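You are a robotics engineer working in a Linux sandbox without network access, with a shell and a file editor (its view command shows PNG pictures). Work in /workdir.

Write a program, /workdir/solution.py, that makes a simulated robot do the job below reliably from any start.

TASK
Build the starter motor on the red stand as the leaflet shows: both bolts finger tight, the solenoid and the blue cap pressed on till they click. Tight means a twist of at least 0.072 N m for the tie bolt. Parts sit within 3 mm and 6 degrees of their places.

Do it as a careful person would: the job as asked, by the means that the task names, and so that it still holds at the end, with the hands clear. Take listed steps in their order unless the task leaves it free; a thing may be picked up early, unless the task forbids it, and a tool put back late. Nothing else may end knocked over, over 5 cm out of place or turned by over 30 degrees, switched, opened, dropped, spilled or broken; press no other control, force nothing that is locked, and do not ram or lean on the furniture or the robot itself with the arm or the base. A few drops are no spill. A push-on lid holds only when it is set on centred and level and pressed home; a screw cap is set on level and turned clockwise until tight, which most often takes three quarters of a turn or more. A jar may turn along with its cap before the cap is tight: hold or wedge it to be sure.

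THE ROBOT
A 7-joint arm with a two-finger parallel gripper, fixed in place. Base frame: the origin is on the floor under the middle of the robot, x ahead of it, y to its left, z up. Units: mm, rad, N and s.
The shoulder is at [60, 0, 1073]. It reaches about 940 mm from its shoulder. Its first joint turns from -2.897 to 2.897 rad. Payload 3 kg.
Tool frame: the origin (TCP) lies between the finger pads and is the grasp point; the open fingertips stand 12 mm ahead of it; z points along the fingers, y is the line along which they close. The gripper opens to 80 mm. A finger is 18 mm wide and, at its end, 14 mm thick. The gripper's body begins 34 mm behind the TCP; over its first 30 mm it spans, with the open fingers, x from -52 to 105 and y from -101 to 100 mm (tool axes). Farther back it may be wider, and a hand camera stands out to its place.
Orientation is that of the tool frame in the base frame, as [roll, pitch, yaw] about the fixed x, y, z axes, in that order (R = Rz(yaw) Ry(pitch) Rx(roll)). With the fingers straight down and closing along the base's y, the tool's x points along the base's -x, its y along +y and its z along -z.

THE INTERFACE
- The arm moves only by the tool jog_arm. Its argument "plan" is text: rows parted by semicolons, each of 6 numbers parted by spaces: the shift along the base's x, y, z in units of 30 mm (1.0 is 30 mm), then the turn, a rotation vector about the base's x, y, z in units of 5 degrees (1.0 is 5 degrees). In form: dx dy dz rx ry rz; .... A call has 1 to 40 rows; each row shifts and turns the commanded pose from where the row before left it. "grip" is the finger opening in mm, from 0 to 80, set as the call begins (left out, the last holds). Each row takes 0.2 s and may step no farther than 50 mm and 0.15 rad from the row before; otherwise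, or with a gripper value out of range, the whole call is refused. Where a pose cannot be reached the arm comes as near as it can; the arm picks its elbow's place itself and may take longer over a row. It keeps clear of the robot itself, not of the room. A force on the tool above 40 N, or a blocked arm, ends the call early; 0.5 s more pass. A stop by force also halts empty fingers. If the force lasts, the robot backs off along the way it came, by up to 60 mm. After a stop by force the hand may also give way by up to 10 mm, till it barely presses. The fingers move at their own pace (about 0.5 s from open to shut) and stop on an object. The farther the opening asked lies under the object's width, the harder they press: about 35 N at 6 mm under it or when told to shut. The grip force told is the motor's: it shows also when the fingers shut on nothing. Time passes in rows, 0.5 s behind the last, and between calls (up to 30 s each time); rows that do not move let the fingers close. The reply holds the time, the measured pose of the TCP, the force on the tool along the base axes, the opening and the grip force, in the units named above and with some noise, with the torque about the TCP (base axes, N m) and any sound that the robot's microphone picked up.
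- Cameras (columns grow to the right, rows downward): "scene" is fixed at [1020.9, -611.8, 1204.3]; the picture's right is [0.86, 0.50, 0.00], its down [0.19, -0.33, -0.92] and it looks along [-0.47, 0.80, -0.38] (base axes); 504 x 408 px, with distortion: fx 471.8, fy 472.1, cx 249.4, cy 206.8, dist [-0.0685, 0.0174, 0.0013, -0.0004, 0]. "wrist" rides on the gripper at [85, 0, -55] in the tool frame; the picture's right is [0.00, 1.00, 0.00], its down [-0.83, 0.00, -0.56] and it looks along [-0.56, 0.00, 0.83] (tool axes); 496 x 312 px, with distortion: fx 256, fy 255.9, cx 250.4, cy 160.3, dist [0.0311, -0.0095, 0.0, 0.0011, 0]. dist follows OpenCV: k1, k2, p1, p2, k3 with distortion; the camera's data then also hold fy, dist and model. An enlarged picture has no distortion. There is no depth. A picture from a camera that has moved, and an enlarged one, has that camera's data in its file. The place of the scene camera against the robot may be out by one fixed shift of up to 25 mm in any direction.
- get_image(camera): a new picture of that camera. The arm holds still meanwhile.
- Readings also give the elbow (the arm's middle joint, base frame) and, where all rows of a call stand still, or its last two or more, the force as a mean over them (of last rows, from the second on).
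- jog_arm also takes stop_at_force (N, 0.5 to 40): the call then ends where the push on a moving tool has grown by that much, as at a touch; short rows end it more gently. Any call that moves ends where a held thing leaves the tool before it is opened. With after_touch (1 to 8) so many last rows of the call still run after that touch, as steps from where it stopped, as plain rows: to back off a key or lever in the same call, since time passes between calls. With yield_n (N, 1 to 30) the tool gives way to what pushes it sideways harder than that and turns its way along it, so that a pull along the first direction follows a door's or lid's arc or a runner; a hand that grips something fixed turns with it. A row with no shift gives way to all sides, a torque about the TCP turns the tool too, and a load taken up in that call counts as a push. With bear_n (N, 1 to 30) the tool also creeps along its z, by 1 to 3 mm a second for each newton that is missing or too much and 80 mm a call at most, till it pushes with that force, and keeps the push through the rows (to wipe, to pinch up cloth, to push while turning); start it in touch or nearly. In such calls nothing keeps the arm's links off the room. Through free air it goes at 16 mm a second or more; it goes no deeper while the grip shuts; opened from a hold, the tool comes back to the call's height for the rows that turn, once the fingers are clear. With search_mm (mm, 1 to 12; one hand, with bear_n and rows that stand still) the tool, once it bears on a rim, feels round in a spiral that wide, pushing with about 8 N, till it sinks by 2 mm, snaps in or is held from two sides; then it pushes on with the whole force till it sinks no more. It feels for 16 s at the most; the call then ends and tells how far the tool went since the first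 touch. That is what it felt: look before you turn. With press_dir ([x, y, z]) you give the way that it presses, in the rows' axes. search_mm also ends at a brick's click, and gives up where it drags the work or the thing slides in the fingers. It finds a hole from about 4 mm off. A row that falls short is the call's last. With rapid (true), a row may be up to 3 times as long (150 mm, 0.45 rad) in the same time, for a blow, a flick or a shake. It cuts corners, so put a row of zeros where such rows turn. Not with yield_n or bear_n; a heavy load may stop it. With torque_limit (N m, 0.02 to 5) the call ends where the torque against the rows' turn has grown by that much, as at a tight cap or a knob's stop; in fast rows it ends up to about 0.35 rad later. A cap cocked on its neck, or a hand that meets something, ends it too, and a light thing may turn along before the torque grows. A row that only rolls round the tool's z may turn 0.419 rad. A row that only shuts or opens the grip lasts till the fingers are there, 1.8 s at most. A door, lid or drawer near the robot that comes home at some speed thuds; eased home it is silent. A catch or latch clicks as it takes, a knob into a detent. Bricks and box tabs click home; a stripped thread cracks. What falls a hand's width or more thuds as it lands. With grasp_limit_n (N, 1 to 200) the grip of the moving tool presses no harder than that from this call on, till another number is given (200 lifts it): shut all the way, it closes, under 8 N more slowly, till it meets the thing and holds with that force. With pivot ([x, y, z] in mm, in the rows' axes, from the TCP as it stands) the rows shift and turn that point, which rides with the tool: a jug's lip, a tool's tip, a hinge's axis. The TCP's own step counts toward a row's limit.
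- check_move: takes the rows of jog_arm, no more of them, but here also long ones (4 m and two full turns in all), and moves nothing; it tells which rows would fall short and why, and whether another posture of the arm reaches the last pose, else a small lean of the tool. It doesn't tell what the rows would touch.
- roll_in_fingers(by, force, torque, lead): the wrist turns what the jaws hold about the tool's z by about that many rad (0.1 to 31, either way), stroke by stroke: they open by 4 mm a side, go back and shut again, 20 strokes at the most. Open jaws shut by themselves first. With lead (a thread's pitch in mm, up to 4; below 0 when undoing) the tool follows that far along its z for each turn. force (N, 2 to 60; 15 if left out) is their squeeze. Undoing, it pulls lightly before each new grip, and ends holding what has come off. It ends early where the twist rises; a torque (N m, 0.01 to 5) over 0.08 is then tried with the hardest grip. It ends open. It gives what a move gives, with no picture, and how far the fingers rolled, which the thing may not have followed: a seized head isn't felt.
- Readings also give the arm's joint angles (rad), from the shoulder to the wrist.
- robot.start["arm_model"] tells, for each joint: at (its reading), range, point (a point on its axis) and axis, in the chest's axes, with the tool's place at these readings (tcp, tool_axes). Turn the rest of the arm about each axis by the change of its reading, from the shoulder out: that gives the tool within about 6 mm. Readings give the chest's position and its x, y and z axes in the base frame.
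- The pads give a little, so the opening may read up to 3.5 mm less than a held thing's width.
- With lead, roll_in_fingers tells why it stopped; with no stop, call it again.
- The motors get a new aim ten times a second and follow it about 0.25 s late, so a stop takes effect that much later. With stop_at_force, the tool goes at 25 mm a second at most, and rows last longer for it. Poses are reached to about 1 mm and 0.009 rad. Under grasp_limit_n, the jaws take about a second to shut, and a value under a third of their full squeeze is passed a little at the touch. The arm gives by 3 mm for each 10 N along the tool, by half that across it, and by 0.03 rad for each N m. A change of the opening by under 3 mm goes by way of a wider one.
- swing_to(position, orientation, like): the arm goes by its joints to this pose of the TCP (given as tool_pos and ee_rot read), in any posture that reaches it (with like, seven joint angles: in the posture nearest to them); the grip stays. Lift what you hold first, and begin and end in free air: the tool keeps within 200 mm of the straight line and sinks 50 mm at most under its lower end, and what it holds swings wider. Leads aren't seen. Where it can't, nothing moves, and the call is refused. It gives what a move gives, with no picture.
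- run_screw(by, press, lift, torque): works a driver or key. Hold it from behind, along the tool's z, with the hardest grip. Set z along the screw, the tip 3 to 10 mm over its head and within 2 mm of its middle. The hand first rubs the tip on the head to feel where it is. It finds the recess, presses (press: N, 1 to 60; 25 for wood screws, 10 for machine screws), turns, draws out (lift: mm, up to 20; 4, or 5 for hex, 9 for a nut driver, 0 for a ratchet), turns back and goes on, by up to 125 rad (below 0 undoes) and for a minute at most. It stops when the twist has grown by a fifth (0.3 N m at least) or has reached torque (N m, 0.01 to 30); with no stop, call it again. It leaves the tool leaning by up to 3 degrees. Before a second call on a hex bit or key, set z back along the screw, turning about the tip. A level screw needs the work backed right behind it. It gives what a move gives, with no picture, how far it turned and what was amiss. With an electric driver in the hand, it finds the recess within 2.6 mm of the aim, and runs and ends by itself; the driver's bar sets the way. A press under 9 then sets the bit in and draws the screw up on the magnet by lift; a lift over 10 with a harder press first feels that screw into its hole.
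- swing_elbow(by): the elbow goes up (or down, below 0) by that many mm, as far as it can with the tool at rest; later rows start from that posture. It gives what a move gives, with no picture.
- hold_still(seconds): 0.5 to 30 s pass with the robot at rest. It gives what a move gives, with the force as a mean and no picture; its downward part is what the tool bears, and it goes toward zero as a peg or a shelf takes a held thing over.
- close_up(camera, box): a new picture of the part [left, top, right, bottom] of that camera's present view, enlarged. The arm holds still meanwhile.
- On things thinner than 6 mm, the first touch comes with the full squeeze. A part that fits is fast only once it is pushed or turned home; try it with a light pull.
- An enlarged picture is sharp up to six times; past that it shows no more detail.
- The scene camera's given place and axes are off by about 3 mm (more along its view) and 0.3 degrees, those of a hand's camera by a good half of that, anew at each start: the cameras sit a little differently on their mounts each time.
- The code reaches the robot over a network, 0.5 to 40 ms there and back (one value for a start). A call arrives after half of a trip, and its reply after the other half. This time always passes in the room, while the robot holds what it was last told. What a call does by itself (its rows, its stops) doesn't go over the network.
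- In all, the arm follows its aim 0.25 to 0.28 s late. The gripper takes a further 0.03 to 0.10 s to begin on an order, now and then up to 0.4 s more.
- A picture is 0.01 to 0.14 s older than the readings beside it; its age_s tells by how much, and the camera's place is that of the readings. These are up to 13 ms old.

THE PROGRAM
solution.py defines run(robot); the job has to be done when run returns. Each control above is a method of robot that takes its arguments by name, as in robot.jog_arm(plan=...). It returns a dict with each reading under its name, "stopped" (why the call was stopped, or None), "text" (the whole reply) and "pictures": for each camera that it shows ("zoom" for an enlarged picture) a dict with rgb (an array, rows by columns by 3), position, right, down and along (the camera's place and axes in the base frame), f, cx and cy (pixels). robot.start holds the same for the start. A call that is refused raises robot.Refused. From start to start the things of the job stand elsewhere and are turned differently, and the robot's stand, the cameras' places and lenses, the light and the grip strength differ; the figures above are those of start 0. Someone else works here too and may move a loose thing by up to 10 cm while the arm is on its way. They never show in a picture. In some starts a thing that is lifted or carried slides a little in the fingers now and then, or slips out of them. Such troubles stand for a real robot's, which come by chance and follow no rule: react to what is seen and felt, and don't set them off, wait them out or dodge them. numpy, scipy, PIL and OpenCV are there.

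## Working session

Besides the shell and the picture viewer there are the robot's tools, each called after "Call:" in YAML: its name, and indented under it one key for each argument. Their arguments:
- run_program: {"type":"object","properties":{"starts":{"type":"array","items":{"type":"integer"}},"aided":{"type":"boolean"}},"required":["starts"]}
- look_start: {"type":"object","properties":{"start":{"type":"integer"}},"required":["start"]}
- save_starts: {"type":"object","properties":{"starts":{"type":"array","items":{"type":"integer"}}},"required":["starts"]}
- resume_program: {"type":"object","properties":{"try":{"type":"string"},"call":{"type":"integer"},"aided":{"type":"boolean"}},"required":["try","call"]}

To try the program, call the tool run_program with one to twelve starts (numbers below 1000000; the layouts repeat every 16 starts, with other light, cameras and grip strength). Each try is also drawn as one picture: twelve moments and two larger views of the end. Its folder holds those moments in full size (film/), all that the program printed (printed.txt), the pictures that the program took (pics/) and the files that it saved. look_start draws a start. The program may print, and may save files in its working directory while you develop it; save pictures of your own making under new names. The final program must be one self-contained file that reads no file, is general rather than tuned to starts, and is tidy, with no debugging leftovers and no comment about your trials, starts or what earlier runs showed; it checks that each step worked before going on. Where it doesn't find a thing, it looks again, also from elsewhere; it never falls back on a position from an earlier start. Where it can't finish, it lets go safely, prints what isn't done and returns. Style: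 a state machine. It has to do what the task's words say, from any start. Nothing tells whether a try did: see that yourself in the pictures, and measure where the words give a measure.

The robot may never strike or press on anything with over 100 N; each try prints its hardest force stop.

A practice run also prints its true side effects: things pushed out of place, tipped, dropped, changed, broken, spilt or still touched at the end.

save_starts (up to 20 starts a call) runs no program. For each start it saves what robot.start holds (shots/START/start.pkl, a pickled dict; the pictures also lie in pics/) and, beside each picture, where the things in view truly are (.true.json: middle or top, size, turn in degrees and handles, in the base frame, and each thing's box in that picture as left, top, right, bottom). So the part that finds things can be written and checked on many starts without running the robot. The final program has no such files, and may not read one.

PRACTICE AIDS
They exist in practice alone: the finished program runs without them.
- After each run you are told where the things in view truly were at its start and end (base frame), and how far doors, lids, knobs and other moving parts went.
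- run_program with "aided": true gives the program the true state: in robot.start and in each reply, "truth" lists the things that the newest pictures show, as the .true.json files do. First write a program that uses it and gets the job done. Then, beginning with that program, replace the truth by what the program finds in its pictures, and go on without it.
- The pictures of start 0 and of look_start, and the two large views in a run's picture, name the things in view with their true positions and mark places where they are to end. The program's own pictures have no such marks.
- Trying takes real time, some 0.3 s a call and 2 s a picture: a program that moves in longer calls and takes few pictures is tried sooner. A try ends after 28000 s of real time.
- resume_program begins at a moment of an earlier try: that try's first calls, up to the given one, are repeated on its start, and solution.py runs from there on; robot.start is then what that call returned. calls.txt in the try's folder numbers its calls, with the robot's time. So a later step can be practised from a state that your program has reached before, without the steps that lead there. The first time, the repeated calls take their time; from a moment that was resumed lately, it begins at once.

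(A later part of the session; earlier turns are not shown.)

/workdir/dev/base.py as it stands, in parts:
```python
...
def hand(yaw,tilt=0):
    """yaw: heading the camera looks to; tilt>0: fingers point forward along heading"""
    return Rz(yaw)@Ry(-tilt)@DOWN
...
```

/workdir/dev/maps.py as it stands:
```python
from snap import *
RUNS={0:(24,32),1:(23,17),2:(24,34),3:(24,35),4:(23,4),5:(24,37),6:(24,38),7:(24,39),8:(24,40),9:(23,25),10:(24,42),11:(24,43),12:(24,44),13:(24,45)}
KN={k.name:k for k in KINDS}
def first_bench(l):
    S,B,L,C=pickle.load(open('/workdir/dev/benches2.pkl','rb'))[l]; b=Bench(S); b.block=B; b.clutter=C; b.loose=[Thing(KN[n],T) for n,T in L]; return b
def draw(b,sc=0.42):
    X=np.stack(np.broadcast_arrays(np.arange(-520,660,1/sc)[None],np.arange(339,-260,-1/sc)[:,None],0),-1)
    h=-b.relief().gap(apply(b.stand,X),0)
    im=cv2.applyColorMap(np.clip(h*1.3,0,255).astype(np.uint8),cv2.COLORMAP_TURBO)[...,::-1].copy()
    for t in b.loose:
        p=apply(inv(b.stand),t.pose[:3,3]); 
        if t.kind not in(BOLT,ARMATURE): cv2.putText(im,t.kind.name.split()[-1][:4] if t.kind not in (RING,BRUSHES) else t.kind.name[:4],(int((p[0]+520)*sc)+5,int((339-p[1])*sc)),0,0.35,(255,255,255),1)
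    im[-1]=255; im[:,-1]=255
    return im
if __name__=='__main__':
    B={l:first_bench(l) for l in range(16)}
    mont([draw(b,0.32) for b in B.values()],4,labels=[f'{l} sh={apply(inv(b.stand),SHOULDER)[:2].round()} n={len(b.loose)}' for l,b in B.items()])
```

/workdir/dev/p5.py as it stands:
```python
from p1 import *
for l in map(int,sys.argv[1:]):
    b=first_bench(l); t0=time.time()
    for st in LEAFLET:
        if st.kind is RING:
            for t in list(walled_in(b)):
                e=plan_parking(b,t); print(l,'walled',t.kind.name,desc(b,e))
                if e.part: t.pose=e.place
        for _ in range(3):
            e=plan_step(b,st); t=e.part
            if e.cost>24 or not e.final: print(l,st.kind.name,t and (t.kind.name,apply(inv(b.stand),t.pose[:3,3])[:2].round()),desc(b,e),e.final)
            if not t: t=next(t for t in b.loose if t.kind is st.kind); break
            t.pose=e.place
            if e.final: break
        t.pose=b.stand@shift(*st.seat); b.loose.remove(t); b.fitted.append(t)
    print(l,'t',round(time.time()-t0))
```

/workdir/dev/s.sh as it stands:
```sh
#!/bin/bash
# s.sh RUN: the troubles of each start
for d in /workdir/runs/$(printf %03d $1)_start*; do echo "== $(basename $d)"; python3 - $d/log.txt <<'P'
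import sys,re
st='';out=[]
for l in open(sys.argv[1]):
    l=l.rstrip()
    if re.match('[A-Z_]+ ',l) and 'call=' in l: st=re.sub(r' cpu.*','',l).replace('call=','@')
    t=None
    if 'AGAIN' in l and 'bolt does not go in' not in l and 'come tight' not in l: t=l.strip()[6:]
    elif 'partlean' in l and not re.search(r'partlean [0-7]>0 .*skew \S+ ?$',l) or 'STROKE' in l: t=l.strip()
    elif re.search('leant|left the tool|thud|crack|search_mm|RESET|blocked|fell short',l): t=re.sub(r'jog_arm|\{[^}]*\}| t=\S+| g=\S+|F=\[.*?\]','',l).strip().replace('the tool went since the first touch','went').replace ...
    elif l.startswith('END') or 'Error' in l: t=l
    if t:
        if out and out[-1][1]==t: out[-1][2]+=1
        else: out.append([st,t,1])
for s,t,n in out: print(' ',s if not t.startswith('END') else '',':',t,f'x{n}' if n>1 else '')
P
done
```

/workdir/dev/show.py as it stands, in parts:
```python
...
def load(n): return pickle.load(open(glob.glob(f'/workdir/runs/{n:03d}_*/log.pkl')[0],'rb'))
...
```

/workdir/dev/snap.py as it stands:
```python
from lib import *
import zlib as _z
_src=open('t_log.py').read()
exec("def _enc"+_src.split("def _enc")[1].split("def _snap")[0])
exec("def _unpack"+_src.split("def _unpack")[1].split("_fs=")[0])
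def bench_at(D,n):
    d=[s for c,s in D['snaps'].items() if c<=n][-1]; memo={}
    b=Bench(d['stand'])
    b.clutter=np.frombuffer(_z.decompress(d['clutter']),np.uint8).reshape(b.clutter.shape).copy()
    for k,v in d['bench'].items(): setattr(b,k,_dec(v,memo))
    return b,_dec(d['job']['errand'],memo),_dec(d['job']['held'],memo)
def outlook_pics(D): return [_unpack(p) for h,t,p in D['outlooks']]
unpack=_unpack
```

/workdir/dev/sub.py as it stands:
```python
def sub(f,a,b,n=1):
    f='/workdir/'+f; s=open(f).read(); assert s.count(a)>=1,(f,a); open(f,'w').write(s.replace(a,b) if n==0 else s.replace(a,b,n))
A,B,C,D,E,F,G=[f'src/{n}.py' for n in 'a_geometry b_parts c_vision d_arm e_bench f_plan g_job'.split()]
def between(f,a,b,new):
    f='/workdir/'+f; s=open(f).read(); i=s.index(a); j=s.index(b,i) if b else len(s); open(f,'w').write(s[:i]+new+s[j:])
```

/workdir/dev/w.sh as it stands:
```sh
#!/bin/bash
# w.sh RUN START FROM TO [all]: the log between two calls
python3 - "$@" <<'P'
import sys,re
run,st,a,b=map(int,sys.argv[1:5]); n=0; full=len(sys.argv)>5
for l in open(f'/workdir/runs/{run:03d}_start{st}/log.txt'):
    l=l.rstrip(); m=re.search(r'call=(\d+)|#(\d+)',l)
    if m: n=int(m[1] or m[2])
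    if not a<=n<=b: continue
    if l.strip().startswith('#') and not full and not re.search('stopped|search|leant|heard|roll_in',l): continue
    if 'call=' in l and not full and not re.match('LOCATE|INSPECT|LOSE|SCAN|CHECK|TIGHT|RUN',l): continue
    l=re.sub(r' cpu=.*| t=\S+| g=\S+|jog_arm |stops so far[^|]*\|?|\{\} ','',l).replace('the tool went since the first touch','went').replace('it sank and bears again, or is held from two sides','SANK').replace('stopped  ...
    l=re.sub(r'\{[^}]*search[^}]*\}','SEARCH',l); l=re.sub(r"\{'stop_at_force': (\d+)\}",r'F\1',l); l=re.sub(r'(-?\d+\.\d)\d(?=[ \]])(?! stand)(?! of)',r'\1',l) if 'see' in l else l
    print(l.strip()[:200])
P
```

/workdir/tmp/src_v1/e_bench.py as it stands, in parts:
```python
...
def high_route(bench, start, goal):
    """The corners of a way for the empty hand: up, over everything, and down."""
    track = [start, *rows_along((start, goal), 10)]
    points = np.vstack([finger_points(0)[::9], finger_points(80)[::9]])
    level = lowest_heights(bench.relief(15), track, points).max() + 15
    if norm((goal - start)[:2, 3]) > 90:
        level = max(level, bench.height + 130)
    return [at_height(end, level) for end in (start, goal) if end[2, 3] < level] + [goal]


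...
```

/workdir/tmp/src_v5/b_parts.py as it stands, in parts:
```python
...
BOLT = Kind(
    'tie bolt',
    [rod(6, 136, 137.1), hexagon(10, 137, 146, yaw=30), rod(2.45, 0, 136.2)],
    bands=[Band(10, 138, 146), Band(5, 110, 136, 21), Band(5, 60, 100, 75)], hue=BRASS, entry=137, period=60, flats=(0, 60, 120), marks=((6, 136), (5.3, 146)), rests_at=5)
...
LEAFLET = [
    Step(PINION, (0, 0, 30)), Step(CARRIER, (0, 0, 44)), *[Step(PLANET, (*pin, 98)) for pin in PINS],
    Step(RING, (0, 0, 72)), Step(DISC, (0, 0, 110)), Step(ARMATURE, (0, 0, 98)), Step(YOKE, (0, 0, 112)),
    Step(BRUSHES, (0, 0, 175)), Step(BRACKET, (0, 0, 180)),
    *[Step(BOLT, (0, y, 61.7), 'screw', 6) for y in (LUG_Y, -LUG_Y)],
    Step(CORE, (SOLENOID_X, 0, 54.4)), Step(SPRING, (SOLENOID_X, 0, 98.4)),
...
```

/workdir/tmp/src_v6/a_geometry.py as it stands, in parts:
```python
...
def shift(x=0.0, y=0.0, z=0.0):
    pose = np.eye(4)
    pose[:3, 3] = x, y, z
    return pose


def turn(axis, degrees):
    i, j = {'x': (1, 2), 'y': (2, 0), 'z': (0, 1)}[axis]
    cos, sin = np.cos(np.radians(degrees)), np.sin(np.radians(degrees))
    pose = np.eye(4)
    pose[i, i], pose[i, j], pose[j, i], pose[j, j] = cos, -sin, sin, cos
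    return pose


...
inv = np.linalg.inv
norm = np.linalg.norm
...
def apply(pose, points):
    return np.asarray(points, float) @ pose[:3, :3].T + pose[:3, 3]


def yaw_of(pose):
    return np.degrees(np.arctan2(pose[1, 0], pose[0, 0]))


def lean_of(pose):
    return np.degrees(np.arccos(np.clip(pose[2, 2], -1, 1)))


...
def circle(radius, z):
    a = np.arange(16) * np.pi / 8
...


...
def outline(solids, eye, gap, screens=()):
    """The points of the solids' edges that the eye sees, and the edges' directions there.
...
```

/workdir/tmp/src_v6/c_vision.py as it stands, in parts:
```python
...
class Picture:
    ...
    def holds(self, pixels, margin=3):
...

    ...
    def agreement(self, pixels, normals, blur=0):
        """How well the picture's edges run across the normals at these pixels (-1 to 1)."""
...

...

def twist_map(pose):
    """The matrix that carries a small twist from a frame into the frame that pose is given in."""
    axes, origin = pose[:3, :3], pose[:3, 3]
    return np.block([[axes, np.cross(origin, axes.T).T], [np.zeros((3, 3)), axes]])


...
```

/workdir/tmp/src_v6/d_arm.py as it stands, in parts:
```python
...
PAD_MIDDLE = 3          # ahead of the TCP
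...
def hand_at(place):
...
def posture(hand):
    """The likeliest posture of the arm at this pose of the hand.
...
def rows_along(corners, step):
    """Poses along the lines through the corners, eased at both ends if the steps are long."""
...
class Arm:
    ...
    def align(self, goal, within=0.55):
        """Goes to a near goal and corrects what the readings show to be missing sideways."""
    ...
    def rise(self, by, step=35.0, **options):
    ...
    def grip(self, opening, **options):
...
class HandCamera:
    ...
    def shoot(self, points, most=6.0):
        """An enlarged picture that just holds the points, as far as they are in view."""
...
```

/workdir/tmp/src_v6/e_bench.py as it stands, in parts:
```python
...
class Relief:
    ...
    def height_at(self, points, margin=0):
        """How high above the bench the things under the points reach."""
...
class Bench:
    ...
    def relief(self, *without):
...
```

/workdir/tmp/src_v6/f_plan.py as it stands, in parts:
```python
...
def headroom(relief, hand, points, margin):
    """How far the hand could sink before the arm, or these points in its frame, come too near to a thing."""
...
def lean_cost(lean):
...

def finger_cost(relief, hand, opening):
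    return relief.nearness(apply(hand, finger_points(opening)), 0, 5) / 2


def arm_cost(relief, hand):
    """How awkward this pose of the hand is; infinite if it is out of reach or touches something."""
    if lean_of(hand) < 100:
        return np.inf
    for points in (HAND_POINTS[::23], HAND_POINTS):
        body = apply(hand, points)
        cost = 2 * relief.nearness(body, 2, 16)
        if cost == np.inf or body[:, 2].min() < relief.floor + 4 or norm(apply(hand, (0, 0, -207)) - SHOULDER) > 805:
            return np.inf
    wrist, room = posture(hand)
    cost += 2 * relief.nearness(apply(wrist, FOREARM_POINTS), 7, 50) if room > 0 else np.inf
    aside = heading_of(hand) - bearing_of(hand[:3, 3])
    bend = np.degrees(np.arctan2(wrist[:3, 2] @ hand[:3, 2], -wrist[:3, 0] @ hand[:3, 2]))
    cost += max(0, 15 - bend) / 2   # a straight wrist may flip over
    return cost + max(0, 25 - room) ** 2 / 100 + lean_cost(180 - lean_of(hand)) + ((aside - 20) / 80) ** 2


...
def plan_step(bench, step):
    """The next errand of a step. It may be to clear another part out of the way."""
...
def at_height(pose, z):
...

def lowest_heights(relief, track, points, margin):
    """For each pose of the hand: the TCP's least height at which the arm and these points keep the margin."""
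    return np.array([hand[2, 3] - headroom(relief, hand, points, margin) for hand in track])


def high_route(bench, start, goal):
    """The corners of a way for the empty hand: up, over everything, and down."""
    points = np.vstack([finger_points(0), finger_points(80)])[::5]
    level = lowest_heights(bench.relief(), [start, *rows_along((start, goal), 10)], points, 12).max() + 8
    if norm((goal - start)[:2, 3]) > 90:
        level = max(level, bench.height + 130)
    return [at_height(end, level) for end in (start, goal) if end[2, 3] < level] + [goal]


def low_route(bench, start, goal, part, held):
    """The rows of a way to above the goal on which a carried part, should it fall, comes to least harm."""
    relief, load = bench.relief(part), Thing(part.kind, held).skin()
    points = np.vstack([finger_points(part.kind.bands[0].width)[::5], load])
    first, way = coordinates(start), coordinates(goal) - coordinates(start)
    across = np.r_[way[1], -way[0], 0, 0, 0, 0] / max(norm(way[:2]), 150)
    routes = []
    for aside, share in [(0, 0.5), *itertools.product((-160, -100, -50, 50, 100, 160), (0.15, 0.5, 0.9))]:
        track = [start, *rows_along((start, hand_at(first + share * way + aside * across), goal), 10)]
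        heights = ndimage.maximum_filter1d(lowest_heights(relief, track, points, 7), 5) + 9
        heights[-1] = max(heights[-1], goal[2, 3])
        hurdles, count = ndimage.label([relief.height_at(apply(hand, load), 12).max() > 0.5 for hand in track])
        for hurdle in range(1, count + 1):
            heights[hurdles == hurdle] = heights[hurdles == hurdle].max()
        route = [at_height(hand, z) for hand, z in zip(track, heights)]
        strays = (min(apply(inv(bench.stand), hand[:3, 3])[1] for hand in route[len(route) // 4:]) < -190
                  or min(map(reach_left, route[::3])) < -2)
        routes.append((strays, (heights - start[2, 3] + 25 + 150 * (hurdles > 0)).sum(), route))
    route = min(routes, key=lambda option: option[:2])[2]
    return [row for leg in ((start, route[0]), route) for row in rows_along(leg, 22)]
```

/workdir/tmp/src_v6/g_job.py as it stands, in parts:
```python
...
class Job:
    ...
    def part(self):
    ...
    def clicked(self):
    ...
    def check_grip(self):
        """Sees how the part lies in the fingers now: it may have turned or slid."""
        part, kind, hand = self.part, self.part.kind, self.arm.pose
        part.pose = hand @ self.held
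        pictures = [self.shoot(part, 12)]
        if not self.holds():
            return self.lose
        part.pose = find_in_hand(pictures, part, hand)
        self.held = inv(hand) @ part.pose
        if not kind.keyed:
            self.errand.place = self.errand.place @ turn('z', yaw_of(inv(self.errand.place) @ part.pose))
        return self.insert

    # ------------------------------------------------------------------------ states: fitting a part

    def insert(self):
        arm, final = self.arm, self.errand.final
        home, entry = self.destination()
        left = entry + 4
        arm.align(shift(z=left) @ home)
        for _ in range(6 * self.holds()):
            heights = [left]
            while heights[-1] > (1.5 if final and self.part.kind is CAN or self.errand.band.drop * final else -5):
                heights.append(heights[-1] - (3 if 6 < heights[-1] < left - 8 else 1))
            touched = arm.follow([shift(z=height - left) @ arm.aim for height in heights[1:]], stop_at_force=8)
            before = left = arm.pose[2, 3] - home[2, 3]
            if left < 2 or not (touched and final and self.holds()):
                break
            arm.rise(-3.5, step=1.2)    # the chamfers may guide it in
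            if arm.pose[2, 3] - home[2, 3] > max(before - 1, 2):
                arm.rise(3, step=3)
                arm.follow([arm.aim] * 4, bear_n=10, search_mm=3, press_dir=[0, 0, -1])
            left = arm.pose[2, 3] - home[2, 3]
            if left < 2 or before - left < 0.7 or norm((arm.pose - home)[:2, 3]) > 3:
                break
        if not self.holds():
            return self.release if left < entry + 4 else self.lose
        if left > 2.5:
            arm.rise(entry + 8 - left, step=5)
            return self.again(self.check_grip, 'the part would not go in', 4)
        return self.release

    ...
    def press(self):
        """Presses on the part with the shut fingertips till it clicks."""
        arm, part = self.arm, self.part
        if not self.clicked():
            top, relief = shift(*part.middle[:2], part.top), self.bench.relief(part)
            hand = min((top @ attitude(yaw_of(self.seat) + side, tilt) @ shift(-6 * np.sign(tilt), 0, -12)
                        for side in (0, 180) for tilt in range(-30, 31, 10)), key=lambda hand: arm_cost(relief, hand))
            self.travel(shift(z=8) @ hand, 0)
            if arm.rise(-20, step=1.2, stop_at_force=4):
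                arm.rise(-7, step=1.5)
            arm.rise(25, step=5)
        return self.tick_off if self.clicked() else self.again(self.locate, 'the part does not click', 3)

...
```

View /workdir/tmp/m.png

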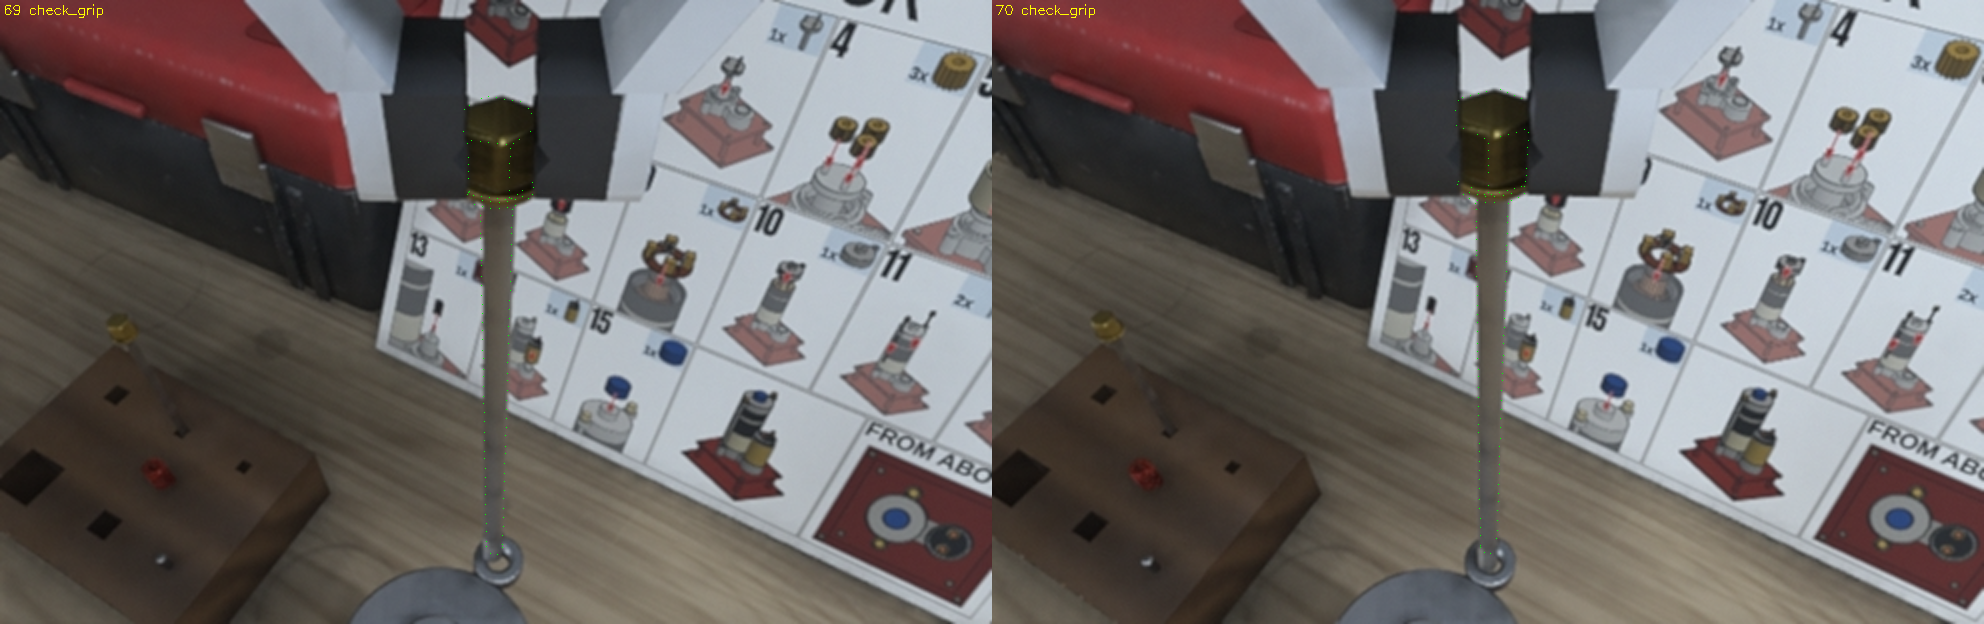

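```bash
cd /workdir; dev/s.sh 31 | sed -n '/start82/,/start83/p;/start94/,/start95/p' | cut -c1-200; grep -n "INSERT solenoid can" runs/031_start94/log.txt | head -2; awk '/INSERT solenoid can/{f=1} f' runs/031_start94/log.txt | sed -E 's/ cpu=.*| t=\S+| g=\S+|jog_arm //g' | cut -c1-170 | head -75
```

```text
== 031_start82
  CARRY return spring @484 : #485  36  p=[437.9, 460.4, 981.2]  w=11.0 stops so far: 1 | stopped in row 36: the arm was blocked; RESET 
  DRAW_BACK return spring @485 : the arm met something on its way x4
  LET_GO return spring @490 : #491  2  p=[336.5, 611.8, 933.1]  w=21.0 heard: thud | stops so far: 1 
   : END left=3 call=492 cpu=165 real=1650 
== 031_start83
== 031_start94
  APPROACH planet gear @183 : armature cost 29.0 tilt 0 lean 1>0 partlean 1>0 w24 z90 open 38.0 skew 0,0 PARK 
  INSERT solenoid can @555 : the part would not go in 
  PRESS solenoid can @570 : the part does not click 
   : END left=0 call=630 cpu=212 real=1967 
== 031_start95
660:INSERT solenoid can call=555 cpu=201 real=1841
669:INSERT solenoid can call=561 cpu=201 real=1850
INSERT solenoid can call=555
    #556 4 {} p=[630.5, 28.0, 915.7] F=[-1.1, 0.3, -4.5] w=43.3 
    #557 4 {} p=[630.0, 27.2, 915.7] F=[0.3, 1.1, -4.6] w=43.3 
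    #558 4 {} p=[631.0, 27.3, 916.3] F=[-0.3, 0.1, -4.2] w=43.3 
    #559 25 {'stop_at_force': 8} p=[631.5, 26.8, 865.6] F=[0.1, 0.0, -3.5] w=43.3 
    #560 14 {} p=[631.6, 26.6, 917.9] F=[0.3, 1.4, -4.0] w=43.3 
  AGAIN the part would not go in
CHECK_GRIP solenoid can call=560
  see [102] 0.67 stand[56.50 0.33 126.74 -0.24 -0.10 0.07] grip[-1.39 0.92 0.18 -0.03 -0.26 0.12]
INSERT solenoid can call=561
    #562 4 {} p=[631.1, 26.3, 915.3] F=[-0.7, -0.5, -3.1] w=43.3 
    #563 4 {} p=[631.0, 26.6, 915.2] F=[0.3, 0.0, -4.2] w=43.3 
    #564 25 {'stop_at_force': 8} p=[631.2, 27.3, 865.0] F=[0.3, -0.1, -5.0] w=43.3 
RELEASE solenoid can call=564
    #565 2 {'grip': 50.0} p=[631.5, 27.6, 864.5] F=[-0.1, 0.7, -0.9] w=50.5 
    #566 15 {} p=[631.0, 27.6, 924.7] F=[-0.5, -0.4, -0.2] w=50.5 
INSPECT solenoid can call=566
    #568 8 {} p=[629.9, 26.7, 969.7] F=[0.6, -0.2, 0.5] w=50.5 
    #569 15 {'grip': 80.0} p=[627.8, 44.0, 954.2] F=[-0.2, -1.3, 0.1] w=79.9 
  see [103, 104] 0.70 stand[55.67 0.17 71.94 0.02 -0.01 0.86] 
PRESS solenoid can call=570
    #571 4 {} p=[628.4, 43.7, 968.7] F=[-0.1, 1.0, -0.4] w=79.9 
    #572 18 {'grip': 0.0} p=[628.3, 28.2, 915.8] F=[-0.7, -0.9, 0.5] w=0.0 
    #573 20 {'stop_at_force': 4} p=[629.9, 28.8, 909.9] F=[-0.2, -0.4, 0.7] w=0.0 heard: snap | stopped in row 8: TOUCH
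    #574 8 {} p=[630.2, 28.8, 909.1] F=[-5.5, -0.5, 13.9] w=0.0 
    #575 9 {} p=[629.2, 28.5, 928.8] F=[0.5, 0.1, 0.0] w=0.0 heard: pop
  AGAIN the part does not click
LOCATE solenoid can call=575
    #576 8 {} p=[630.8, 28.2, 965.5] F=[0.6, 0.3, 0.3] w=0.0 
    #577 15 {'grip': 80.0} p=[628.5, 33.4, 981.9] F=[-1.1, 0.6, -0.9] w=79.5 
  see [105] 0.74 stand[56.17 0.17 71.94 0.02 -0.01 0.42] 
  see [105] 0.74 stand[55.78 0.06 71.94 -0.07 0.30 0.26] 
APPROACH solenoid can call=578
  solenoid can cost 11.0 tilt 40 lean 40>40 partlean 0>0 w44 z52 open 58.0 skew 0,0 
    #579 21 {'grip': 58.0} p=[629.6, 28.2, 924.1] F=[-0.8, -0.2, 0.1] w=57.7 
  see [106] 0.60 stand[55.77 0.03 71.88 -0.02 0.30 0.21] 
TAKE solenoid can call=580
    #581 4 {} p=[628.9, 28.8, 913.5] F=[-1.7, 0.7, 0.0] w=57.7 
    #582 4 {} p=[629.9, 28.2, 913.7] F=[0.8, -0.1, 0.6] w=57.7 
    #583 4 {} p=[628.5, 27.9, 913.8] F=[-0.3, 0.6, -0.7] w=57.7 
    #584 4 {} p=[629.5, 27.3, 913.5] F=[-0.3, -0.2, -0.6] w=57.7 
    #585 20 {'stop_at_force': 5} p=[629.9, 26.6, 862.0] F=[0.0, 0.4, 1.0] w=57.7 
    #586 2 {'grip': 0.0} p=[630.0, 26.6, 862.1] F=[0.3, -0.3, -0.2] w=44.1 heard: snap
    #587 12 {} p=[629.8, 28.9, 912.9] F=[-0.2, -0.8, -4.7] w=44.1 heard: pop
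CARRY solenoid can call=587
    #588 9 {} p=[629.5, 28.1, 1002.4] F=[0.6, 0.2, -3.4] w=44.1 
    #589 12 {} p=[630.2, 27.1, 918.4] F=[0.2, -0.6, -4.2] w=44.1 
CHECK_GRIP solenoid can call=589
  see [107] 0.77 stand[55.56 -0.30 127.76 -0.12 -0.12 -0.23] grip[-1.55 1.15 -0.22 0.03 -0.18 -0.02]
INSERT solenoid can call=590
    #591 4 {} p=[630.6, 26.6, 915.0] F=[-0.4, -0.1, -3.9] w=44.1 
    #592 25 {'stop_at_force': 8} p=[630.5, 26.5, 864.8] F=[-2.8, 2.2, -0.2] w=44.1 
RELEASE solenoid can call=592
    #593 2 {'grip': 50.0} p=[630.5, 26.6, 864.7] F=[-0.4, 0.4, -0.4] w=49.7 
    #594 16 {} p=[631.3, 26.2, 924.7] F=[-0.3, 1.3, 0.2] w=49.7 
INSPECT solenoid can call=594
    #596 8 {} p=[632.8, 26.4, 970.0] F=[1.4, 1.2, 0.0] w=49.7 
    #597 16 {'grip': 80.0} p=[626.6, 44.0, 954.8] F=[0.5, 0.5, -1.0] w=80.0 
  see [108, 109] 0.70 stand[55.69 0.12 71.80 0.01 0.20 0.04] 
PRESS solenoid can call=598
    #599 4 {} p=[628.5, 44.7, 970.2] F=[-0.3, 0.5, 0.1] w=80.0 
    #600 18 {'grip': 0.0} p=[628.2, 29.1, 915.8] F=[-0.2, 0.5, 0.8] w=0.0 
    #601 20 {'stop_at_force': 4} p=[628.3, 28.9, 910.1] F=[0.2, -0.2, 0.2] w=0.0 stopped in row 5: TOUCH
    #602 8 {} p=[628.4, 28.5, 909.3] F=[-2.9, 1.5, 11.6] w=0.0 heard: snap
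    #603 9 {} p=[628.4, 29.0, 928.7] F=[-1.2, 0.0, -0.4] w=0.0 
TICK_OFF solenoid can call=603
CHOOSE blue cap call=603
LOCATE blue cap call=603
    #604 4 {} p=[628.3, 28.9, 929.6] F=[0.0, 0.1, -0.2] w=0.0 
    #605 33 {'grip': 80.0} p=[725.3, -347.5, 844.4] F=[0.4, -1.0, -0.2] w=80.0 
  see [110] 0.81 stand[428.96 79.46 0.00 -0.00 0.00 -0.00] 
APPROACH blue cap call=606
  blue cap cost 4.6 tilt 0 lean 0>0 partlean 0>0 w27 z14 open 41.0 skew 0,0 
    #607 9 {'grip': 41.0} p=[709.0, -343.3, 780.3] F=[-0.4, 0.0, -1.0] w=41.2 
  see [111] 0.77 stand[429.19 79.48 0.05 -0.00 0.00 0.00] 
```

```bash
cd /workdir/dev; cat > /tmp/e.py <<'E'
from sub import *
sub(C,'''def twist_map(pose):''','''def find_tip(pictures, held):
    """The pose of a bolt in the hand, swung about the pads till its shaft ends where the pictures show it to."""
    pads, shaft = shift(z=PAD_MIDDLE), BOLT.solids[2:]

    def shown(pose):
        return sum((picture.agreement(*picture.outline(shaft, pose, 0.3)[1:], 1) - 0.2).sum() for picture in pictures)

    for axis, span, step in (('x', 0.6, 0.03), ('y', 7, 0.1)):
        held = max((pads @ turn(axis, tilt) @ inv(pads) @ held for tilt in np.arange(-span, span, step)), key=shown)
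    return held


def twist_map(pose):''')
sub(G,'''        self.held = inv(hand) @ part.pose
        if not kind.keyed:
            self.errand.place = self.errand.place @ turn('z', yaw_of(inv(self.errand.place) @ part.pose))
        return self.insert
''','''        self.held = inv(hand) @ part.pose
        if not kind.keyed:
            self.errand.place = self.errand.place @ turn('z', yaw_of(inv(self.errand.place) @ part.pose))
        return self.check_tip if kind is BOLT and self.errand.final else self.insert

    def check_tip(self):
        """Sees where a bolt's tip is. It hardly stands out, so it is looked at against two backgrounds."""
        arm, pictures = self.arm, []
        for _ in range(2):
            arm.rise(18)
            pictures.append(self.camera.shoot(apply(arm.pose @ self.held, circle(20, 0))))
            pictures[-1].pose, pictures[-1].screens = inv(arm.pose) @ pictures[-1].pose, []
        if not self.holds():
            return self.lose
        self.held = find_tip(pictures, self.held)
        return self.insert
''')
sub(G,'''            if arm.rise(-20, step=1.2, stop_at_force=4):
                arm.rise(-7, step=1.5)''','''            if arm.rise(-20, step=1.2, stop_at_force=4) and not self.clicked():
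                arm.rise(-7, step=1.5)''')
sub(G,'''        left = entry + 4
        arm.align(shift(z=left) @ home)
''','''        left, touched = entry + 4, False
        arm.align(shift(z=left) @ home)
''')
sub(G,'''        if left > 2.5:
            arm.rise(entry + 8 - left, step=5)''','''        if touched and left > 2.5 and entry > 3:
            arm.rise(entry + 8 - left, step=5)''')
sub(F,'''def lowest_heights(relief, track, points, margin):
    """For each pose of the hand: the TCP's least height at which the arm and these points keep the margin."""
    return np.array([hand[2, 3] - headroom(relief, hand, points, margin) for hand in track])
''','''def lowest_heights(relief, track, points, margins):
    """For each pose of the hand: the TCP's least height at which the arm and these points keep its margin."""
    return np.array([hand[2, 3] - headroom(relief, hand, points, margin) for hand, margin in zip(track, margins)])
''')
sub(F,'''    level = lowest_heights(bench.relief(), [start, *rows_along((start, goal), 10)], points, 12).max() + 8
''','''    track = [start, *rows_along((start, goal), 10)]
    level = lowest_heights(bench.relief(), track, points, itertools.repeat(12)).max() + 8
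''')
sub(F,'''        heights = ndimage.maximum_filter1d(lowest_heights(relief, track, points, 7), 5) + 9
''','''        to_go = [norm(apply(hand, points) - apply(at_height(goal, hand[2, 3]), points), axis=1).max() for hand in track]
        margins = [max(margin for margin in relief.MARGINS if margin <= min(7, way_left / 5)) for way_left in to_go]
        heights = ndimage.maximum_filter1d(lowest_heights(relief, track, points, margins), 5) + 9
''')
E
python3 /tmp/e.py; ./w.sh 31 82 470 492 a | cut -c1-260; python3 - <<'E'
import pickle,numpy as np
np.set_printoptions(suppress=True,precision=0,linewidth=200)
D=pickle.load(open('/workdir/runs/031_start82/log.pkl','rb'))
for n,st,r,aim,pose,aim2,el,j in D['errs']:
    if 472<=n<=490: print(n,st,r,np.degrees(j),pose[:3,3])
E
```

```text
#470 2 {'grip': 28.0} p=[496.8, 465.1, 841.6] F=[0.3, -0.5, 0.1] w=28.5
#471 11 t=1360.8 p=[497.2, 465.2, 880.9] F=[0.0, 0.2, -0.8] w=28.5
INSPECT solenoid core call=471
#473 4 t=1362.9 p=[497.1, 464.3, 912.9] F=[-0.3, -0.2, -0.4] w=28.5
#474 18 {'grip': 80.0} p=[504.7, 463.6, 914.2] F=[0.5, 0.2, -0.4] w=79.7
see [89, 90] 0.70 stand[56.6 -0.0 53.9 0.0 -0.0 -29.9]
TICK_OFF solenoid core call=475
CHOOSE return spring call=475
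LOCATE return spring call=475
#476 40 {'grip': 80.0} p=[347.6, 664.1, 902.9] F=[0.8, -0.3, -0.4] w=79.7
see [91] 0.62 stand[-187.8 21.5 52.0 0.0 -0.0 -100.0]
APPROACH return spring call=477
return spring cost 13.6 tilt 40 lean 40>40 partlean 0>0 w12 z24 open 26.0 skew 0,0
#478 15 {'grip': 26.0} p=[336.2, 652.5, 843.2] F=[0.3, 0.1, 0.1] w=25.9
see [92] 0.56 stand[-187.8 21.6 51.7 0.0 -0.0 -99.6]
TAKE return spring call=479
#480 4 t=1388.4 p=[336.1, 653.1, 833.1] F=[0.0, 0.4, -0.1] w=25.9
#481 4 t=1389.9 p=[336.2, 653.1, 833.1] F=[0.0, 0.2, 0.1] w=25.9
#482 4 t=1391.4 p=[336.5, 652.3, 833.2] F=[0.3, 0.1, -0.6] w=25.9
#483 9 F5 p=[336.5, 652.0, 816.4] F=[0.5, 0.0, -0.1] w=25.9
#484 2 {'grip': 0.0} p=[336.1, 652.4, 816.2] F=[1.1, -1.0, 0.3] w=11.0
CARRY return spring call=484
#485 36 t=1406.5 p=[437.9, 460.4, 981.2] F=[-0.4, -0.2, -0.8] w=11.0  row 36: the arm was blocked; RESET
DRAW_BACK return spring call=485
AGAIN the arm met something on its way
#486 9 t=1407.5 p=[437.9, 460.4, 981.2] F=[0.9, 0.3, 0.3] w=11.0 out of reach, approached as far as the arm can: row 1 (row 1: joint 5, 6 at its end (1 is at the shoulder); short by 7.0 mm and 0.0 rad
CARRY return spring call=486
#487 9 t=1409.7 p=[436.6, 460.0, 977.1] F=[-0.4, 0.1, 0.0] w=11.0 out of reach, approached as far as the arm can: row 2 (row 2: joint 5, 6 at its end (1 is at the shoulder); short by 4.0 mm and 0.017 
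DRAW_BACK return spring call=487
AGAIN the arm met something on its way
#488 9 t=1411.1 p=[435.2, 460.0, 989.1] F=[-0.6, 1.2, 0.6] w=11.0 out of reach, approached as far as the arm can: row 3 (row 3: joint 5, 6 at its end (1 is at the shoulder); short by 8.0 mm and 0.017 
CARRY return spring call=488
#489 9 t=1413.4 p=[436.8, 459.4, 986.1] F=[-0.5, -1.1, 0.6] w=11.0 out of reach, approached as far as the arm can: row 3 (row 3: joint 5, 6 at its end (1 is at the shoulder); short by 9.0 mm and 0.052
DRAW_BACK return spring call=489
AGAIN the arm met something on its way
PUT_BACK return spring call=489
CARRY return spring call=489
#490 20 t=1418.7 p=[336.4, 611.8, 933.0] F=[0.5, -1.3, 0.4] w=11.0 out of reach, approached as far as the arm can: row 17 (row 17: joint 6, 7 at its end (1 is at the shoulder); short by 10.0 mm and 0.
DRAW_BACK return spring call=490
AGAIN the arm met something on its way
LET_GO return spring call=490
#491 2 {'grip': 21.0} p=[336.5, 611.8, 933.1] F=[0.7, 0.8, -0.9] w=21.0 heard: thud |
#492 17 t=1421.2 p=[337.2, 610.6, 943.4] F=[-0.8, 0.0, 0.1] w=21.0 out of reach, approached as far as the arm can: row 2 (row 2: joint 6, 7 at its end (1 is at the shoulder); short by 9.0 mm and 0.0 r
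END left=3 call=492
473 inspect False [  17.   28.   26.  111.   34.   42. -106.] [497. 464. 913.]
474 inspect False [  24.   33.   22.   97.    1.   61. -127.] [505. 464. 914.]
476 locate False [63. 44.  4. 77. -2. 63. 22.] [348. 664. 903.]
478 approach False [ 93.  45. -30. 112. -19. -11.  47.] [336. 652. 843.]
480 take False [ 93.  46. -30. 112. -18. -11.  47.] [336. 653. 833.]
481 take False [ 93.  46. -30. 112. -18. -11.  47.] [336. 653. 833.]
482 take False [ 93.  46. -30. 112. -18. -12.  47.] [336. 652. 833.]
483 take False [ 93.  49. -30. 111. -17. -13.  48.] [336. 652. 816.]
484 take False [ 93.  49. -30. 111. -18. -13.  47.] [336. 652. 816.]
485 carry True [   0.   39.   47.   96. -165.  -34.   96.] [438. 460. 981.]
486 draw_back True [   0.   39.   47.   96. -165.  -34.   96.] [438. 460. 981.]
487 carry True [  -0.   39.   48.   97. -164.  -33.   96.] [437. 460. 977.]
488 draw_back True [  -1.   37.   48.   97. -164.  -33.   96.] [435. 460. 989.]
489 carry True [  -0.   38.   48.   97. -164.  -33.   96.] [437. 459. 986.]
490 carry True [108.  48. -63. 102. -92. -33. 118.] [336. 612. 933.]Traceback (most recent call last):
  File "/tmp/e.py", line 1, in <module>
    from sub import *
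ModuleNotFoundError: No module named 'sub'
```

```bash
cd /workdir/dev; python3 - < /tmp/e.py; cat k4.py; python3 k4.py 30 31 2>&1 | cut -c1-220 | head -30; (OMP_NUM_THREADS=1 python3 p5.py 0 1 2 3 4 5 6 7 > /tmp/a.txt 2>&1 & OMP_NUM_THREADS=1 python3 p5.py 8 9 10 11 12 13 14 15 > /tmp/b.txt 2>&1; wait); cat /tmp/a.txt /tmp/b.txt | cut -c1-200
```

```text
from lib import *
from collections import defaultdict
for run in map(int,sys.argv[1:]):
  for d in sorted(x[:-8] for x in glob.glob(f"/workdir/runs/{run:03d}_start*/log.pkl")):
    s=int(d.split('start')[1]); E=load2(run,s)['errs']; out=[]; tw=False; low=defaultdict(list)
    for n,st,stop,aim,pose,aim2,elb,q in E:
        q=np.degrees(q); t=abs(q[4])>100 or abs(q[2])>75
        if t!=tw: out.append(f"{'IN' if t else 'out'}@{n}:{st[:5]} q3 {q[2]:.0f} q5 {q[4]:.0f} q6 {q[5]:.0f} L{180-lean_of(pose):.0f}" if t else f'out@{n}'); tw=t
        if q[5]<8 and not t: low[st[:5]].append(round(q[5]))
    print(run,s,'; '.join(out)[:330],{k:(len(v),min(v)) for k,v in low.items() if k!='calib'})
30 64  {'appro': (2, 2), 'take': (10, -15), 'lose': (2, -15), 'scan': (1, 0)}
30 65  {}
30 66 IN@656:lose q3 78 q5 -32 q6 32 L39; out@658; IN@663:scan q3 83 q5 -70 q6 49 L34; out@669; IN@676:appro q3 11 q5 -124 q6 2 L28; out@681 {'appro': (2, -13), 'take': (11, -14)}
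30 68 IN@13:calib q3 32 q5 -131 q6 1 L34; out@15; IN@19:calib q3 80 q5 -56 q6 40 L11; out@87 {'appro': (1, -4), 'take': (9, -15), 'lose': (2, -15)}
30 69  {'take': (2, 7)}
30 70  {'appro': (1, -3), 'take': (8, -6), 'lose': (2, -1)}
30 71  {'appro': (2, 4), 'take': (10, -20), 'lose': (2, -20), 'scan': (1, -9)}
30 73 IN@631:lose q3 2 q5 -111 q6 -20 L31 {'appro': (3, -19), 'take': (16, -23), 'lose': (1, -19)}
30 74 IN@627:lose q3 79 q5 -44 q6 38 L37; out@630; IN@634:scan q3 86 q5 -75 q6 52 L34; out@639; IN@667:scan q3 83 q5 -71 q6 49 L34; out@670; IN@682:exami q3 106 q5 -29 q6 31 L5; out@686; IN@699:scan q3 81 q5 -63 q6 47 L3
30 76 IN@243:scan q3 76 q5 -60 q6 42 L34; out@248 {'appro': (1, -5), 'take': (9, -12), 'lose': (2, -10)}
30 78  {'appro': (1, 4), 'take': (7, 1)}
30 79 IN@605:scan q3 82 q5 -34 q6 35 L38; out@606; IN@612:scan q3 83 q5 -71 q6 50 L34; out@616 {'appro': (3, -18), 'take': (10, -21)}
31 80 IN@268:carry q3 96 q5 7 q6 34 L38; out@270 {'appro': (1, 3), 'take': (4, -1)}
31 81  {}
31 82 IN@485:carry q3 47 q5 -165 q6 -34 L42; out@490 {'inser': (1, 4), 'relea': (2, 4), 'inspe': (1, 7), 'appro': (1, -11), 'take': (5, -13), 'carry': (1, -33), 'let_g': (2, -33)}
31 83  {'appro': (1, -8), 'take': (4, -11)}
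31 84  {}
31 86 IN@500:carry q3 81 q5 -31 q6 60 L35; out@501 {'appro': (1, -8), 'take': (4, -10)}
31 87  {}
31 88 IN@540:carry q3 85 q5 -37 q6 42 L40; out@541 {'appro': (1, -9), 'take': (4, -11)}
31 92  {}
31 94  {'take': (1, 8)}
31 95  {'appro': (3, -10), 'take': (14, -15), 'carry': (1, -21), 'lose': (2, -21), 'inser': (5, 5), 'relea': (1, 5)}
0 t 20
1 t 16
2 pinion drive ('pinion drive', array([-323.,  127.])) c=39 tilt=25 hd=-13 roll=6 aside=0 z=67 op=14 True
2 planet gear ('planet gear', array([-415.,   79.])) c=37 tilt=-30 hd=190 roll=0 aside=0 z=20 op=14 True
2 solenoid core ('solenoid core', array([ 37., 112.])) c=26 tilt=35 hd=102 roll=0 aside=0 z=47 op=14 True
2 t 28
3 rear bracket ('rear bracket', array([ -6., 138.])) c=25 tilt=-5 hd=-44 roll=0 aside=0 z=32 op=14 True
3 t 17
4 t 19
5 planet gear ('armature', array([-285.,   64.])) c=29 tilt=-0 hd=48 roll=0 aside=0 z=90 op=14 False
5 planet gear ('planet gear', array([-285.,  181.])) c=57 tilt=5 hd=-9 roll=0 aside=24 z=15 op=62 True
5 t 78
6 t 16
7 t 15
8 t 23
9 planet gear ('planet gear', array([ 59., -83.])) c=37 tilt=-20 hd=152 roll=6 aside=0 z=19 op=14 True
9 solenoid can ('solenoid can', array([152., -54.])) c=27 tilt=30 hd=39 roll=6 aside=0 z=59 op=14 True
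9 t 25
10 planet gear ('planet gear', array([-210.,  138.])) c=36 tilt=-0 hd=147 roll=0 aside=24 z=17 op=62 True
10 t 21
11 planet gear ('planet gear', array([28., 88.])) c=30 tilt=-0 hd=152 roll=0 aside=0 z=20 op=14 True
11 t 21
12 planet gear ('planet gear', array([-214.,  141.])) c=31 tilt=-0 hd=153 roll=0 aside=24 z=17 op=62 True
12 walled solenoid can c=27 tilt=-0 hd=37 roll=0 aside=0 z=49 op=14
12 t 24
13 planet gear ('planet gear', array([-329.,  172.])) c=33 tilt=15 hd=-42 roll=0 aside=0 z=19 op=14 True
13 t 21
14 planet gear ('armature', array([-285.,   64.])) c=29 tilt=-0 hd=45 roll=0 aside=0 z=90 op=14 False
14 planet gear ('planet gear', array([-297.,  141.])) c=42 tilt=5 hd=-3 roll=0 aside=0 z=18 op=14 True
14 t 49
15 walled brush ring c=39 tilt=-0 hd=148 roll=0 aside=0 z=21 op=14
15 t 17
```

```bash
cd /workdir/dev; cat > p7.py <<'E'
from p1 import *
def bend(hand):
    w,_=posture(hand); return np.degrees(np.arctan2(w[:3,2]@hand[:3,2],-w[:3,0]@hand[:3,2]))
for l in map(int,sys.argv[1:]):
    b=first_bench(l); out=''
    for i,st in enumerate(LEAFLET):
        if i>=13 and i<16:
            e=plan_step(b,st); t=e.part
            h0,h1=t.pose@e.grip@e.skew,e.place@e.grip
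            R=low_route(b,h0,shift(z=st.kind.entry+8)@h1,t,inv(e.grip))
            out+=f' | {st.kind.name[-6:]} c{e.cost:.0f} lean {180-lean_of(h0):.0f} bend {bend(h0):.0f}>{bend(h1):.0f} min {min(map(bend,R)):.0f} top {max((r@inv(e.grip))[2,3] for r in R)-b.height:.0f}'+('' if e.final else ' PARK')
        t=next(t for t in b.loose if t.kind is st.kind)
        t.pose=b.stand@shift(*st.seat); b.loose.remove(t); b.fitted.append(t)
    print(l,out,flush=True)
E
(OMP_NUM_THREADS=1 python3 p7.py 0 1 2 3 4 5 6 7 > /tmp/a.txt 2>&1 & OMP_NUM_THREADS=1 python3 p7.py 8 9 10 11 12 13 14 15 > /tmp/b.txt 2>&1; wait); cat /tmp/a.txt /tmp/b.txt | cut -c1-200
```

```text
0  | d core c14 lean 40 bend 39>50 min 40 top 90 | spring c14 lean 40 bend 52>54 min 43 top 219 | id can c11 lean 40 bend 51>76 min 49 top 135
1  | d core c13 lean 40 bend 44>44 min 41 top 90 | spring c17 lean 45 bend 84>82 min 34 top 223 | id can c12 lean 40 bend 72>58 min 58 top 131
2  | d core c26 lean 35 bend 77>41 min 44 top 93 | spring c15 lean 35 bend 20>45 min 19 top 184 | id can c13 lean 35 bend 22>68 min 24 top 132
3  | d core c13 lean 40 bend 50>49 min 51 top 90 | spring c14 lean 40 bend 34>49 min 18 top 223 | id can c11 lean 40 bend 66>62 min 64 top 131
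4  | d core c13 lean 40 bend 47>43 min 42 top 90 | spring c15 lean 40 bend 95>45 min 43 top 175 | id can c12 lean 40 bend 74>64 min 68 top 131
5  | d core c13 lean 40 bend 49>44 min 47 top 90 | spring c14 lean 40 bend 87>72 min 73 top 121 | id can c11 lean 40 bend 55>58 min 52 top 131
6  | d core c14 lean 40 bend 61>54 min 55 top 90 | spring c16 lean 35 bend 86>52 min 55 top 179 | id can c12 lean 35 bend 57>51 min 49 top 131
7  | d core c12 lean 40 bend 52>41 min 42 top 89 | spring c14 lean 40 bend 32>42 min 25 top 224 | id can c13 lean 35 bend 26>39 min 10 top 132
8  | d core c12 lean 40 bend 42>39 min 39 top 90 | spring c14 lean 40 bend 26>40 min 18 top 225 | id can c11 lean 40 bend 58>50 min 49 top 131
9  | d core c13 lean 40 bend 42>59 min 43 top 90 | spring c17 lean 35 bend 13>35 min -26 top 209 | id can c27 lean 31 bend 18>64 min 17 top 132
10  | d core c13 lean 40 bend 42>48 min 42 top 90 | spring c16 lean 35 bend 90>44 min 45 top 175 | id can c11 lean 40 bend 55>58 min 51 top 131
11  | d core c13 lean 40 bend 35>45 min 36 top 90 | spring c16 lean 35 bend 92>33 min 40 top 210 | id can c13 lean 35 bend 41>55 min 42 top 131
12  | d core c13 lean 40 bend 46>51 min 48 top 90 | spring c15 lean 40 bend 34>55 min 11 top 223 | id can c36 lean 20 bend 73>58 min 60 top 56 PARK
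13  | d core c13 lean 40 bend 39>43 min 40 top 90 | spring c14 lean 40 bend 91>72 min 75 top 121 | id can c12 lean 35 bend 24>50 min 25 top 132
14  | d core c13 lean 40 bend 42>43 min 43 top 88 | spring c15 lean 35 bend 24>40 min 24 top 200 | id can c12 lean 35 bend 21>60 min 22 top 132
15  | d core c13 lean 40 bend 24>48 min 14 top 92 | spring c14 lean 40 bend 33>49 min 29 top 225 | id can c12 lean 35 bend 75>44 min 47 top 131
```

```bash
cd /workdir/dev; python3 - <<'E'
from sub import *
sub(F,'''    bend = np.degrees(np.arctan2(wrist[:3, 2] @ hand[:3, 2], -wrist[:3, 0] @ hand[:3, 2]))
    cost += max(0, 15 - bend) / 2   # a straight wrist may flip over
    return cost + max(0, 25 - room) ** 2 / 100 + lean_cost(180 - lean_of(hand)) + ((aside - 20) / 80) ** 2
''','''    cost += max(0, 25 - room) ** 2 / 100 + flip_cost(hand, wrist)
    return cost + lean_cost(180 - lean_of(hand)) + ((aside - 20) / 80) ** 2
''')
sub(F,'''def finger_cost(''','''def flip_cost(hand, wrist):
    """A wrist that is nearly straight, or bent backward, may flip over."""
    bend = np.degrees(np.arctan2(wrist[:3, 2] @ hand[:3, 2], -wrist[:3, 0] @ hand[:3, 2]))
    return max(0, 15 - bend) / 2


def finger_cost(''')
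between(F,"    for aside, share in [(0, 0.5)","    route = min(routes,",'''    for aside, shares in [(0, ()), *itertools.product((-220, -160, -100, -50, 50, 100, 160, 220),
                                                      ((0.15,), (0.5,), (0.9,), (0.2, 1.1)))]:
        corners = [hand_at(first + share * way + aside * across) for share in shares]
        track = [start, *rows_along((start, *corners, goal), 10)]
        to_go = [norm((apply(hand, points) - apply(goal, points))[:, :2], axis=1).max() for hand in track]
        margins = [max(margin for margin in relief.MARGINS if margin <= min(7, rest / 5)) for rest in to_go]
        heights = ndimage.maximum_filter1d(lowest_heights(relief, track, points, margins), 5) + 9
        heights[-1] = max(heights[-1], goal[2, 3])
        hurdles, count = ndimage.label([relief.height_at(apply(hand, load), 12).max() > 0.5 for hand in track])
        for hurdle in range(1, count + 1):
            heights[hurdles == hurdle] = heights[hurdles == hurdle].max()
        route = [at_height(hand, z) for hand, z in zip(track, heights)]
        wrists, rooms = zip(*map(posture, route[::3]))
        front = min(apply(inv(bench.stand) @ hand, load)[:, 1].mean() for hand in route[len(route) // 4:])
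        cost = (heights - start[2, 3] + 25 + 150 * (hurdles > 0)).sum() + 200 * sum(map(flip_cost, route[::3], wrists))
        routes.append((front < -170 or min(rooms) < -2, cost, route))
''')
E
cat >> p7.py <<'E'
E
sed -i 's/R=low_route(b,h0/t0=time.time(); R=low_route(b,h0/; s/-b.height:.0f}/-b.height:.0f} n{len(R)} {time.time()-t0:.1f}s/' p7.py
(OMP_NUM_THREADS=1 python3 p7.py 0 1 2 3 4 5 6 7 > /tmp/a.txt 2>&1 & OMP_NUM_THREADS=1 python3 p7.py 8 9 10 11 12 13 14 15 > /tmp/b.txt 2>&1; wait); cat /tmp/a.txt /tmp/b.txt | cut -c1-200
```

```text
0  | d core c14 lean 40 bend 39>50 min 38 top 90 n20 1.1s | spring c14 lean 40 bend 52>54 min 39 top 121 n35 1.1s | id can c11 lean 40 bend 51>76 min 49 top 135 n20 0.8s
1  | d core c13 lean 40 bend 44>44 min 41 top 90 n16 0.8s | spring c17 lean 45 bend 84>82 min 34 top 121 n64 1.2s | id can c12 lean 40 bend 72>58 min 58 top 131 n26 1.4s
2  | d core c26 lean 35 bend 77>41 min 44 top 93 n14 0.8s | spring c15 lean 35 bend 20>45 min 19 top 184 n38 1.1s | id can c13 lean 35 bend 22>68 min 24 top 132 n29 1.3s
3  | d core c13 lean 40 bend 50>49 min 51 top 90 n14 0.8s | spring c14 lean 40 bend 34>49 min 21 top 119 n40 1.1s | id can c11 lean 40 bend 66>62 min 64 top 131 n26 1.3s
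4  | d core c13 lean 40 bend 47>43 min 42 top 90 n13 1.0s | spring c15 lean 40 bend 95>45 min 28 top 186 n57 1.1s | id can c12 lean 40 bend 74>64 min 68 top 131 n26 1.3s
5  | d core c13 lean 40 bend 49>44 min 47 top 90 n20 0.8s | spring c14 lean 40 bend 87>72 min 73 top 121 n42 1.0s | id can c11 lean 40 bend 55>58 min 52 top 131 n27 1.3s
6  | d core c14 lean 40 bend 61>54 min 55 top 90 n19 0.9s | spring c16 lean 35 bend 86>52 min 38 top 173 n57 1.0s | id can c12 lean 35 bend 57>51 min 49 top 131 n28 1.5s
7  | d core c12 lean 40 bend 52>41 min 42 top 89 n28 1.4s | spring c14 lean 40 bend 32>42 min 27 top 187 n40 1.1s | id can c13 lean 35 bend 26>39 min 22 top 137 n37 1.1s
8  | d core c12 lean 40 bend 42>39 min 39 top 90 n20 1.1s | spring c14 lean 40 bend 26>40 min 26 top 125 n40 1.1s | id can c11 lean 40 bend 58>50 min 49 top 131 n23 1.3s
9  | d core c13 lean 40 bend 42>59 min 43 top 90 n26 1.3s | spring c17 lean 35 bend 13>35 min 13 top 208 n51 1.1s | id can c27 lean 31 bend 18>64 min 17 top 132 n27 0.9s
10  | d core c13 lean 40 bend 42>48 min 42 top 90 n22 1.3s | spring c16 lean 35 bend 90>44 min 31 top 186 n61 1.1s | id can c11 lean 40 bend 55>58 min 51 top 131 n24 1.3s
11  | d core c13 lean 40 bend 35>45 min 36 top 90 n24 1.3s | spring c16 lean 35 bend 92>33 min 13 top 198 n52 1.1s | id can c13 lean 35 bend 41>55 min 42 top 131 n23 1.0s
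12  | d core c13 lean 40 bend 46>51 min 48 top 90 n20 1.2s | spring c15 lean 40 bend 34>55 min 16 top 119 n35 1.1s | id can c36 lean 20 bend 73>58 min 60 top 56 n24 1.0s PARK
13  | d core c13 lean 40 bend 39>43 min 40 top 90 n15 0.9s | spring c14 lean 40 bend 91>72 min 75 top 121 n40 1.0s | id can c12 lean 35 bend 24>50 min 25 top 132 n27 1.3s
14  | d core c13 lean 40 bend 42>43 min 43 top 88 n20 1.0s | spring c15 lean 35 bend 24>40 min 22 top 184 n39 1.1s | id can c12 lean 35 bend 21>60 min 22 top 132 n28 1.1s
15  | d core c13 lean 40 bend 24>48 min 14 top 92 n39 1.3s | spring c14 lean 40 bend 33>49 min 30 top 188 n40 1.1s | id can c12 lean 35 bend 75>44 min 47 top 131 n27 1.4s
```

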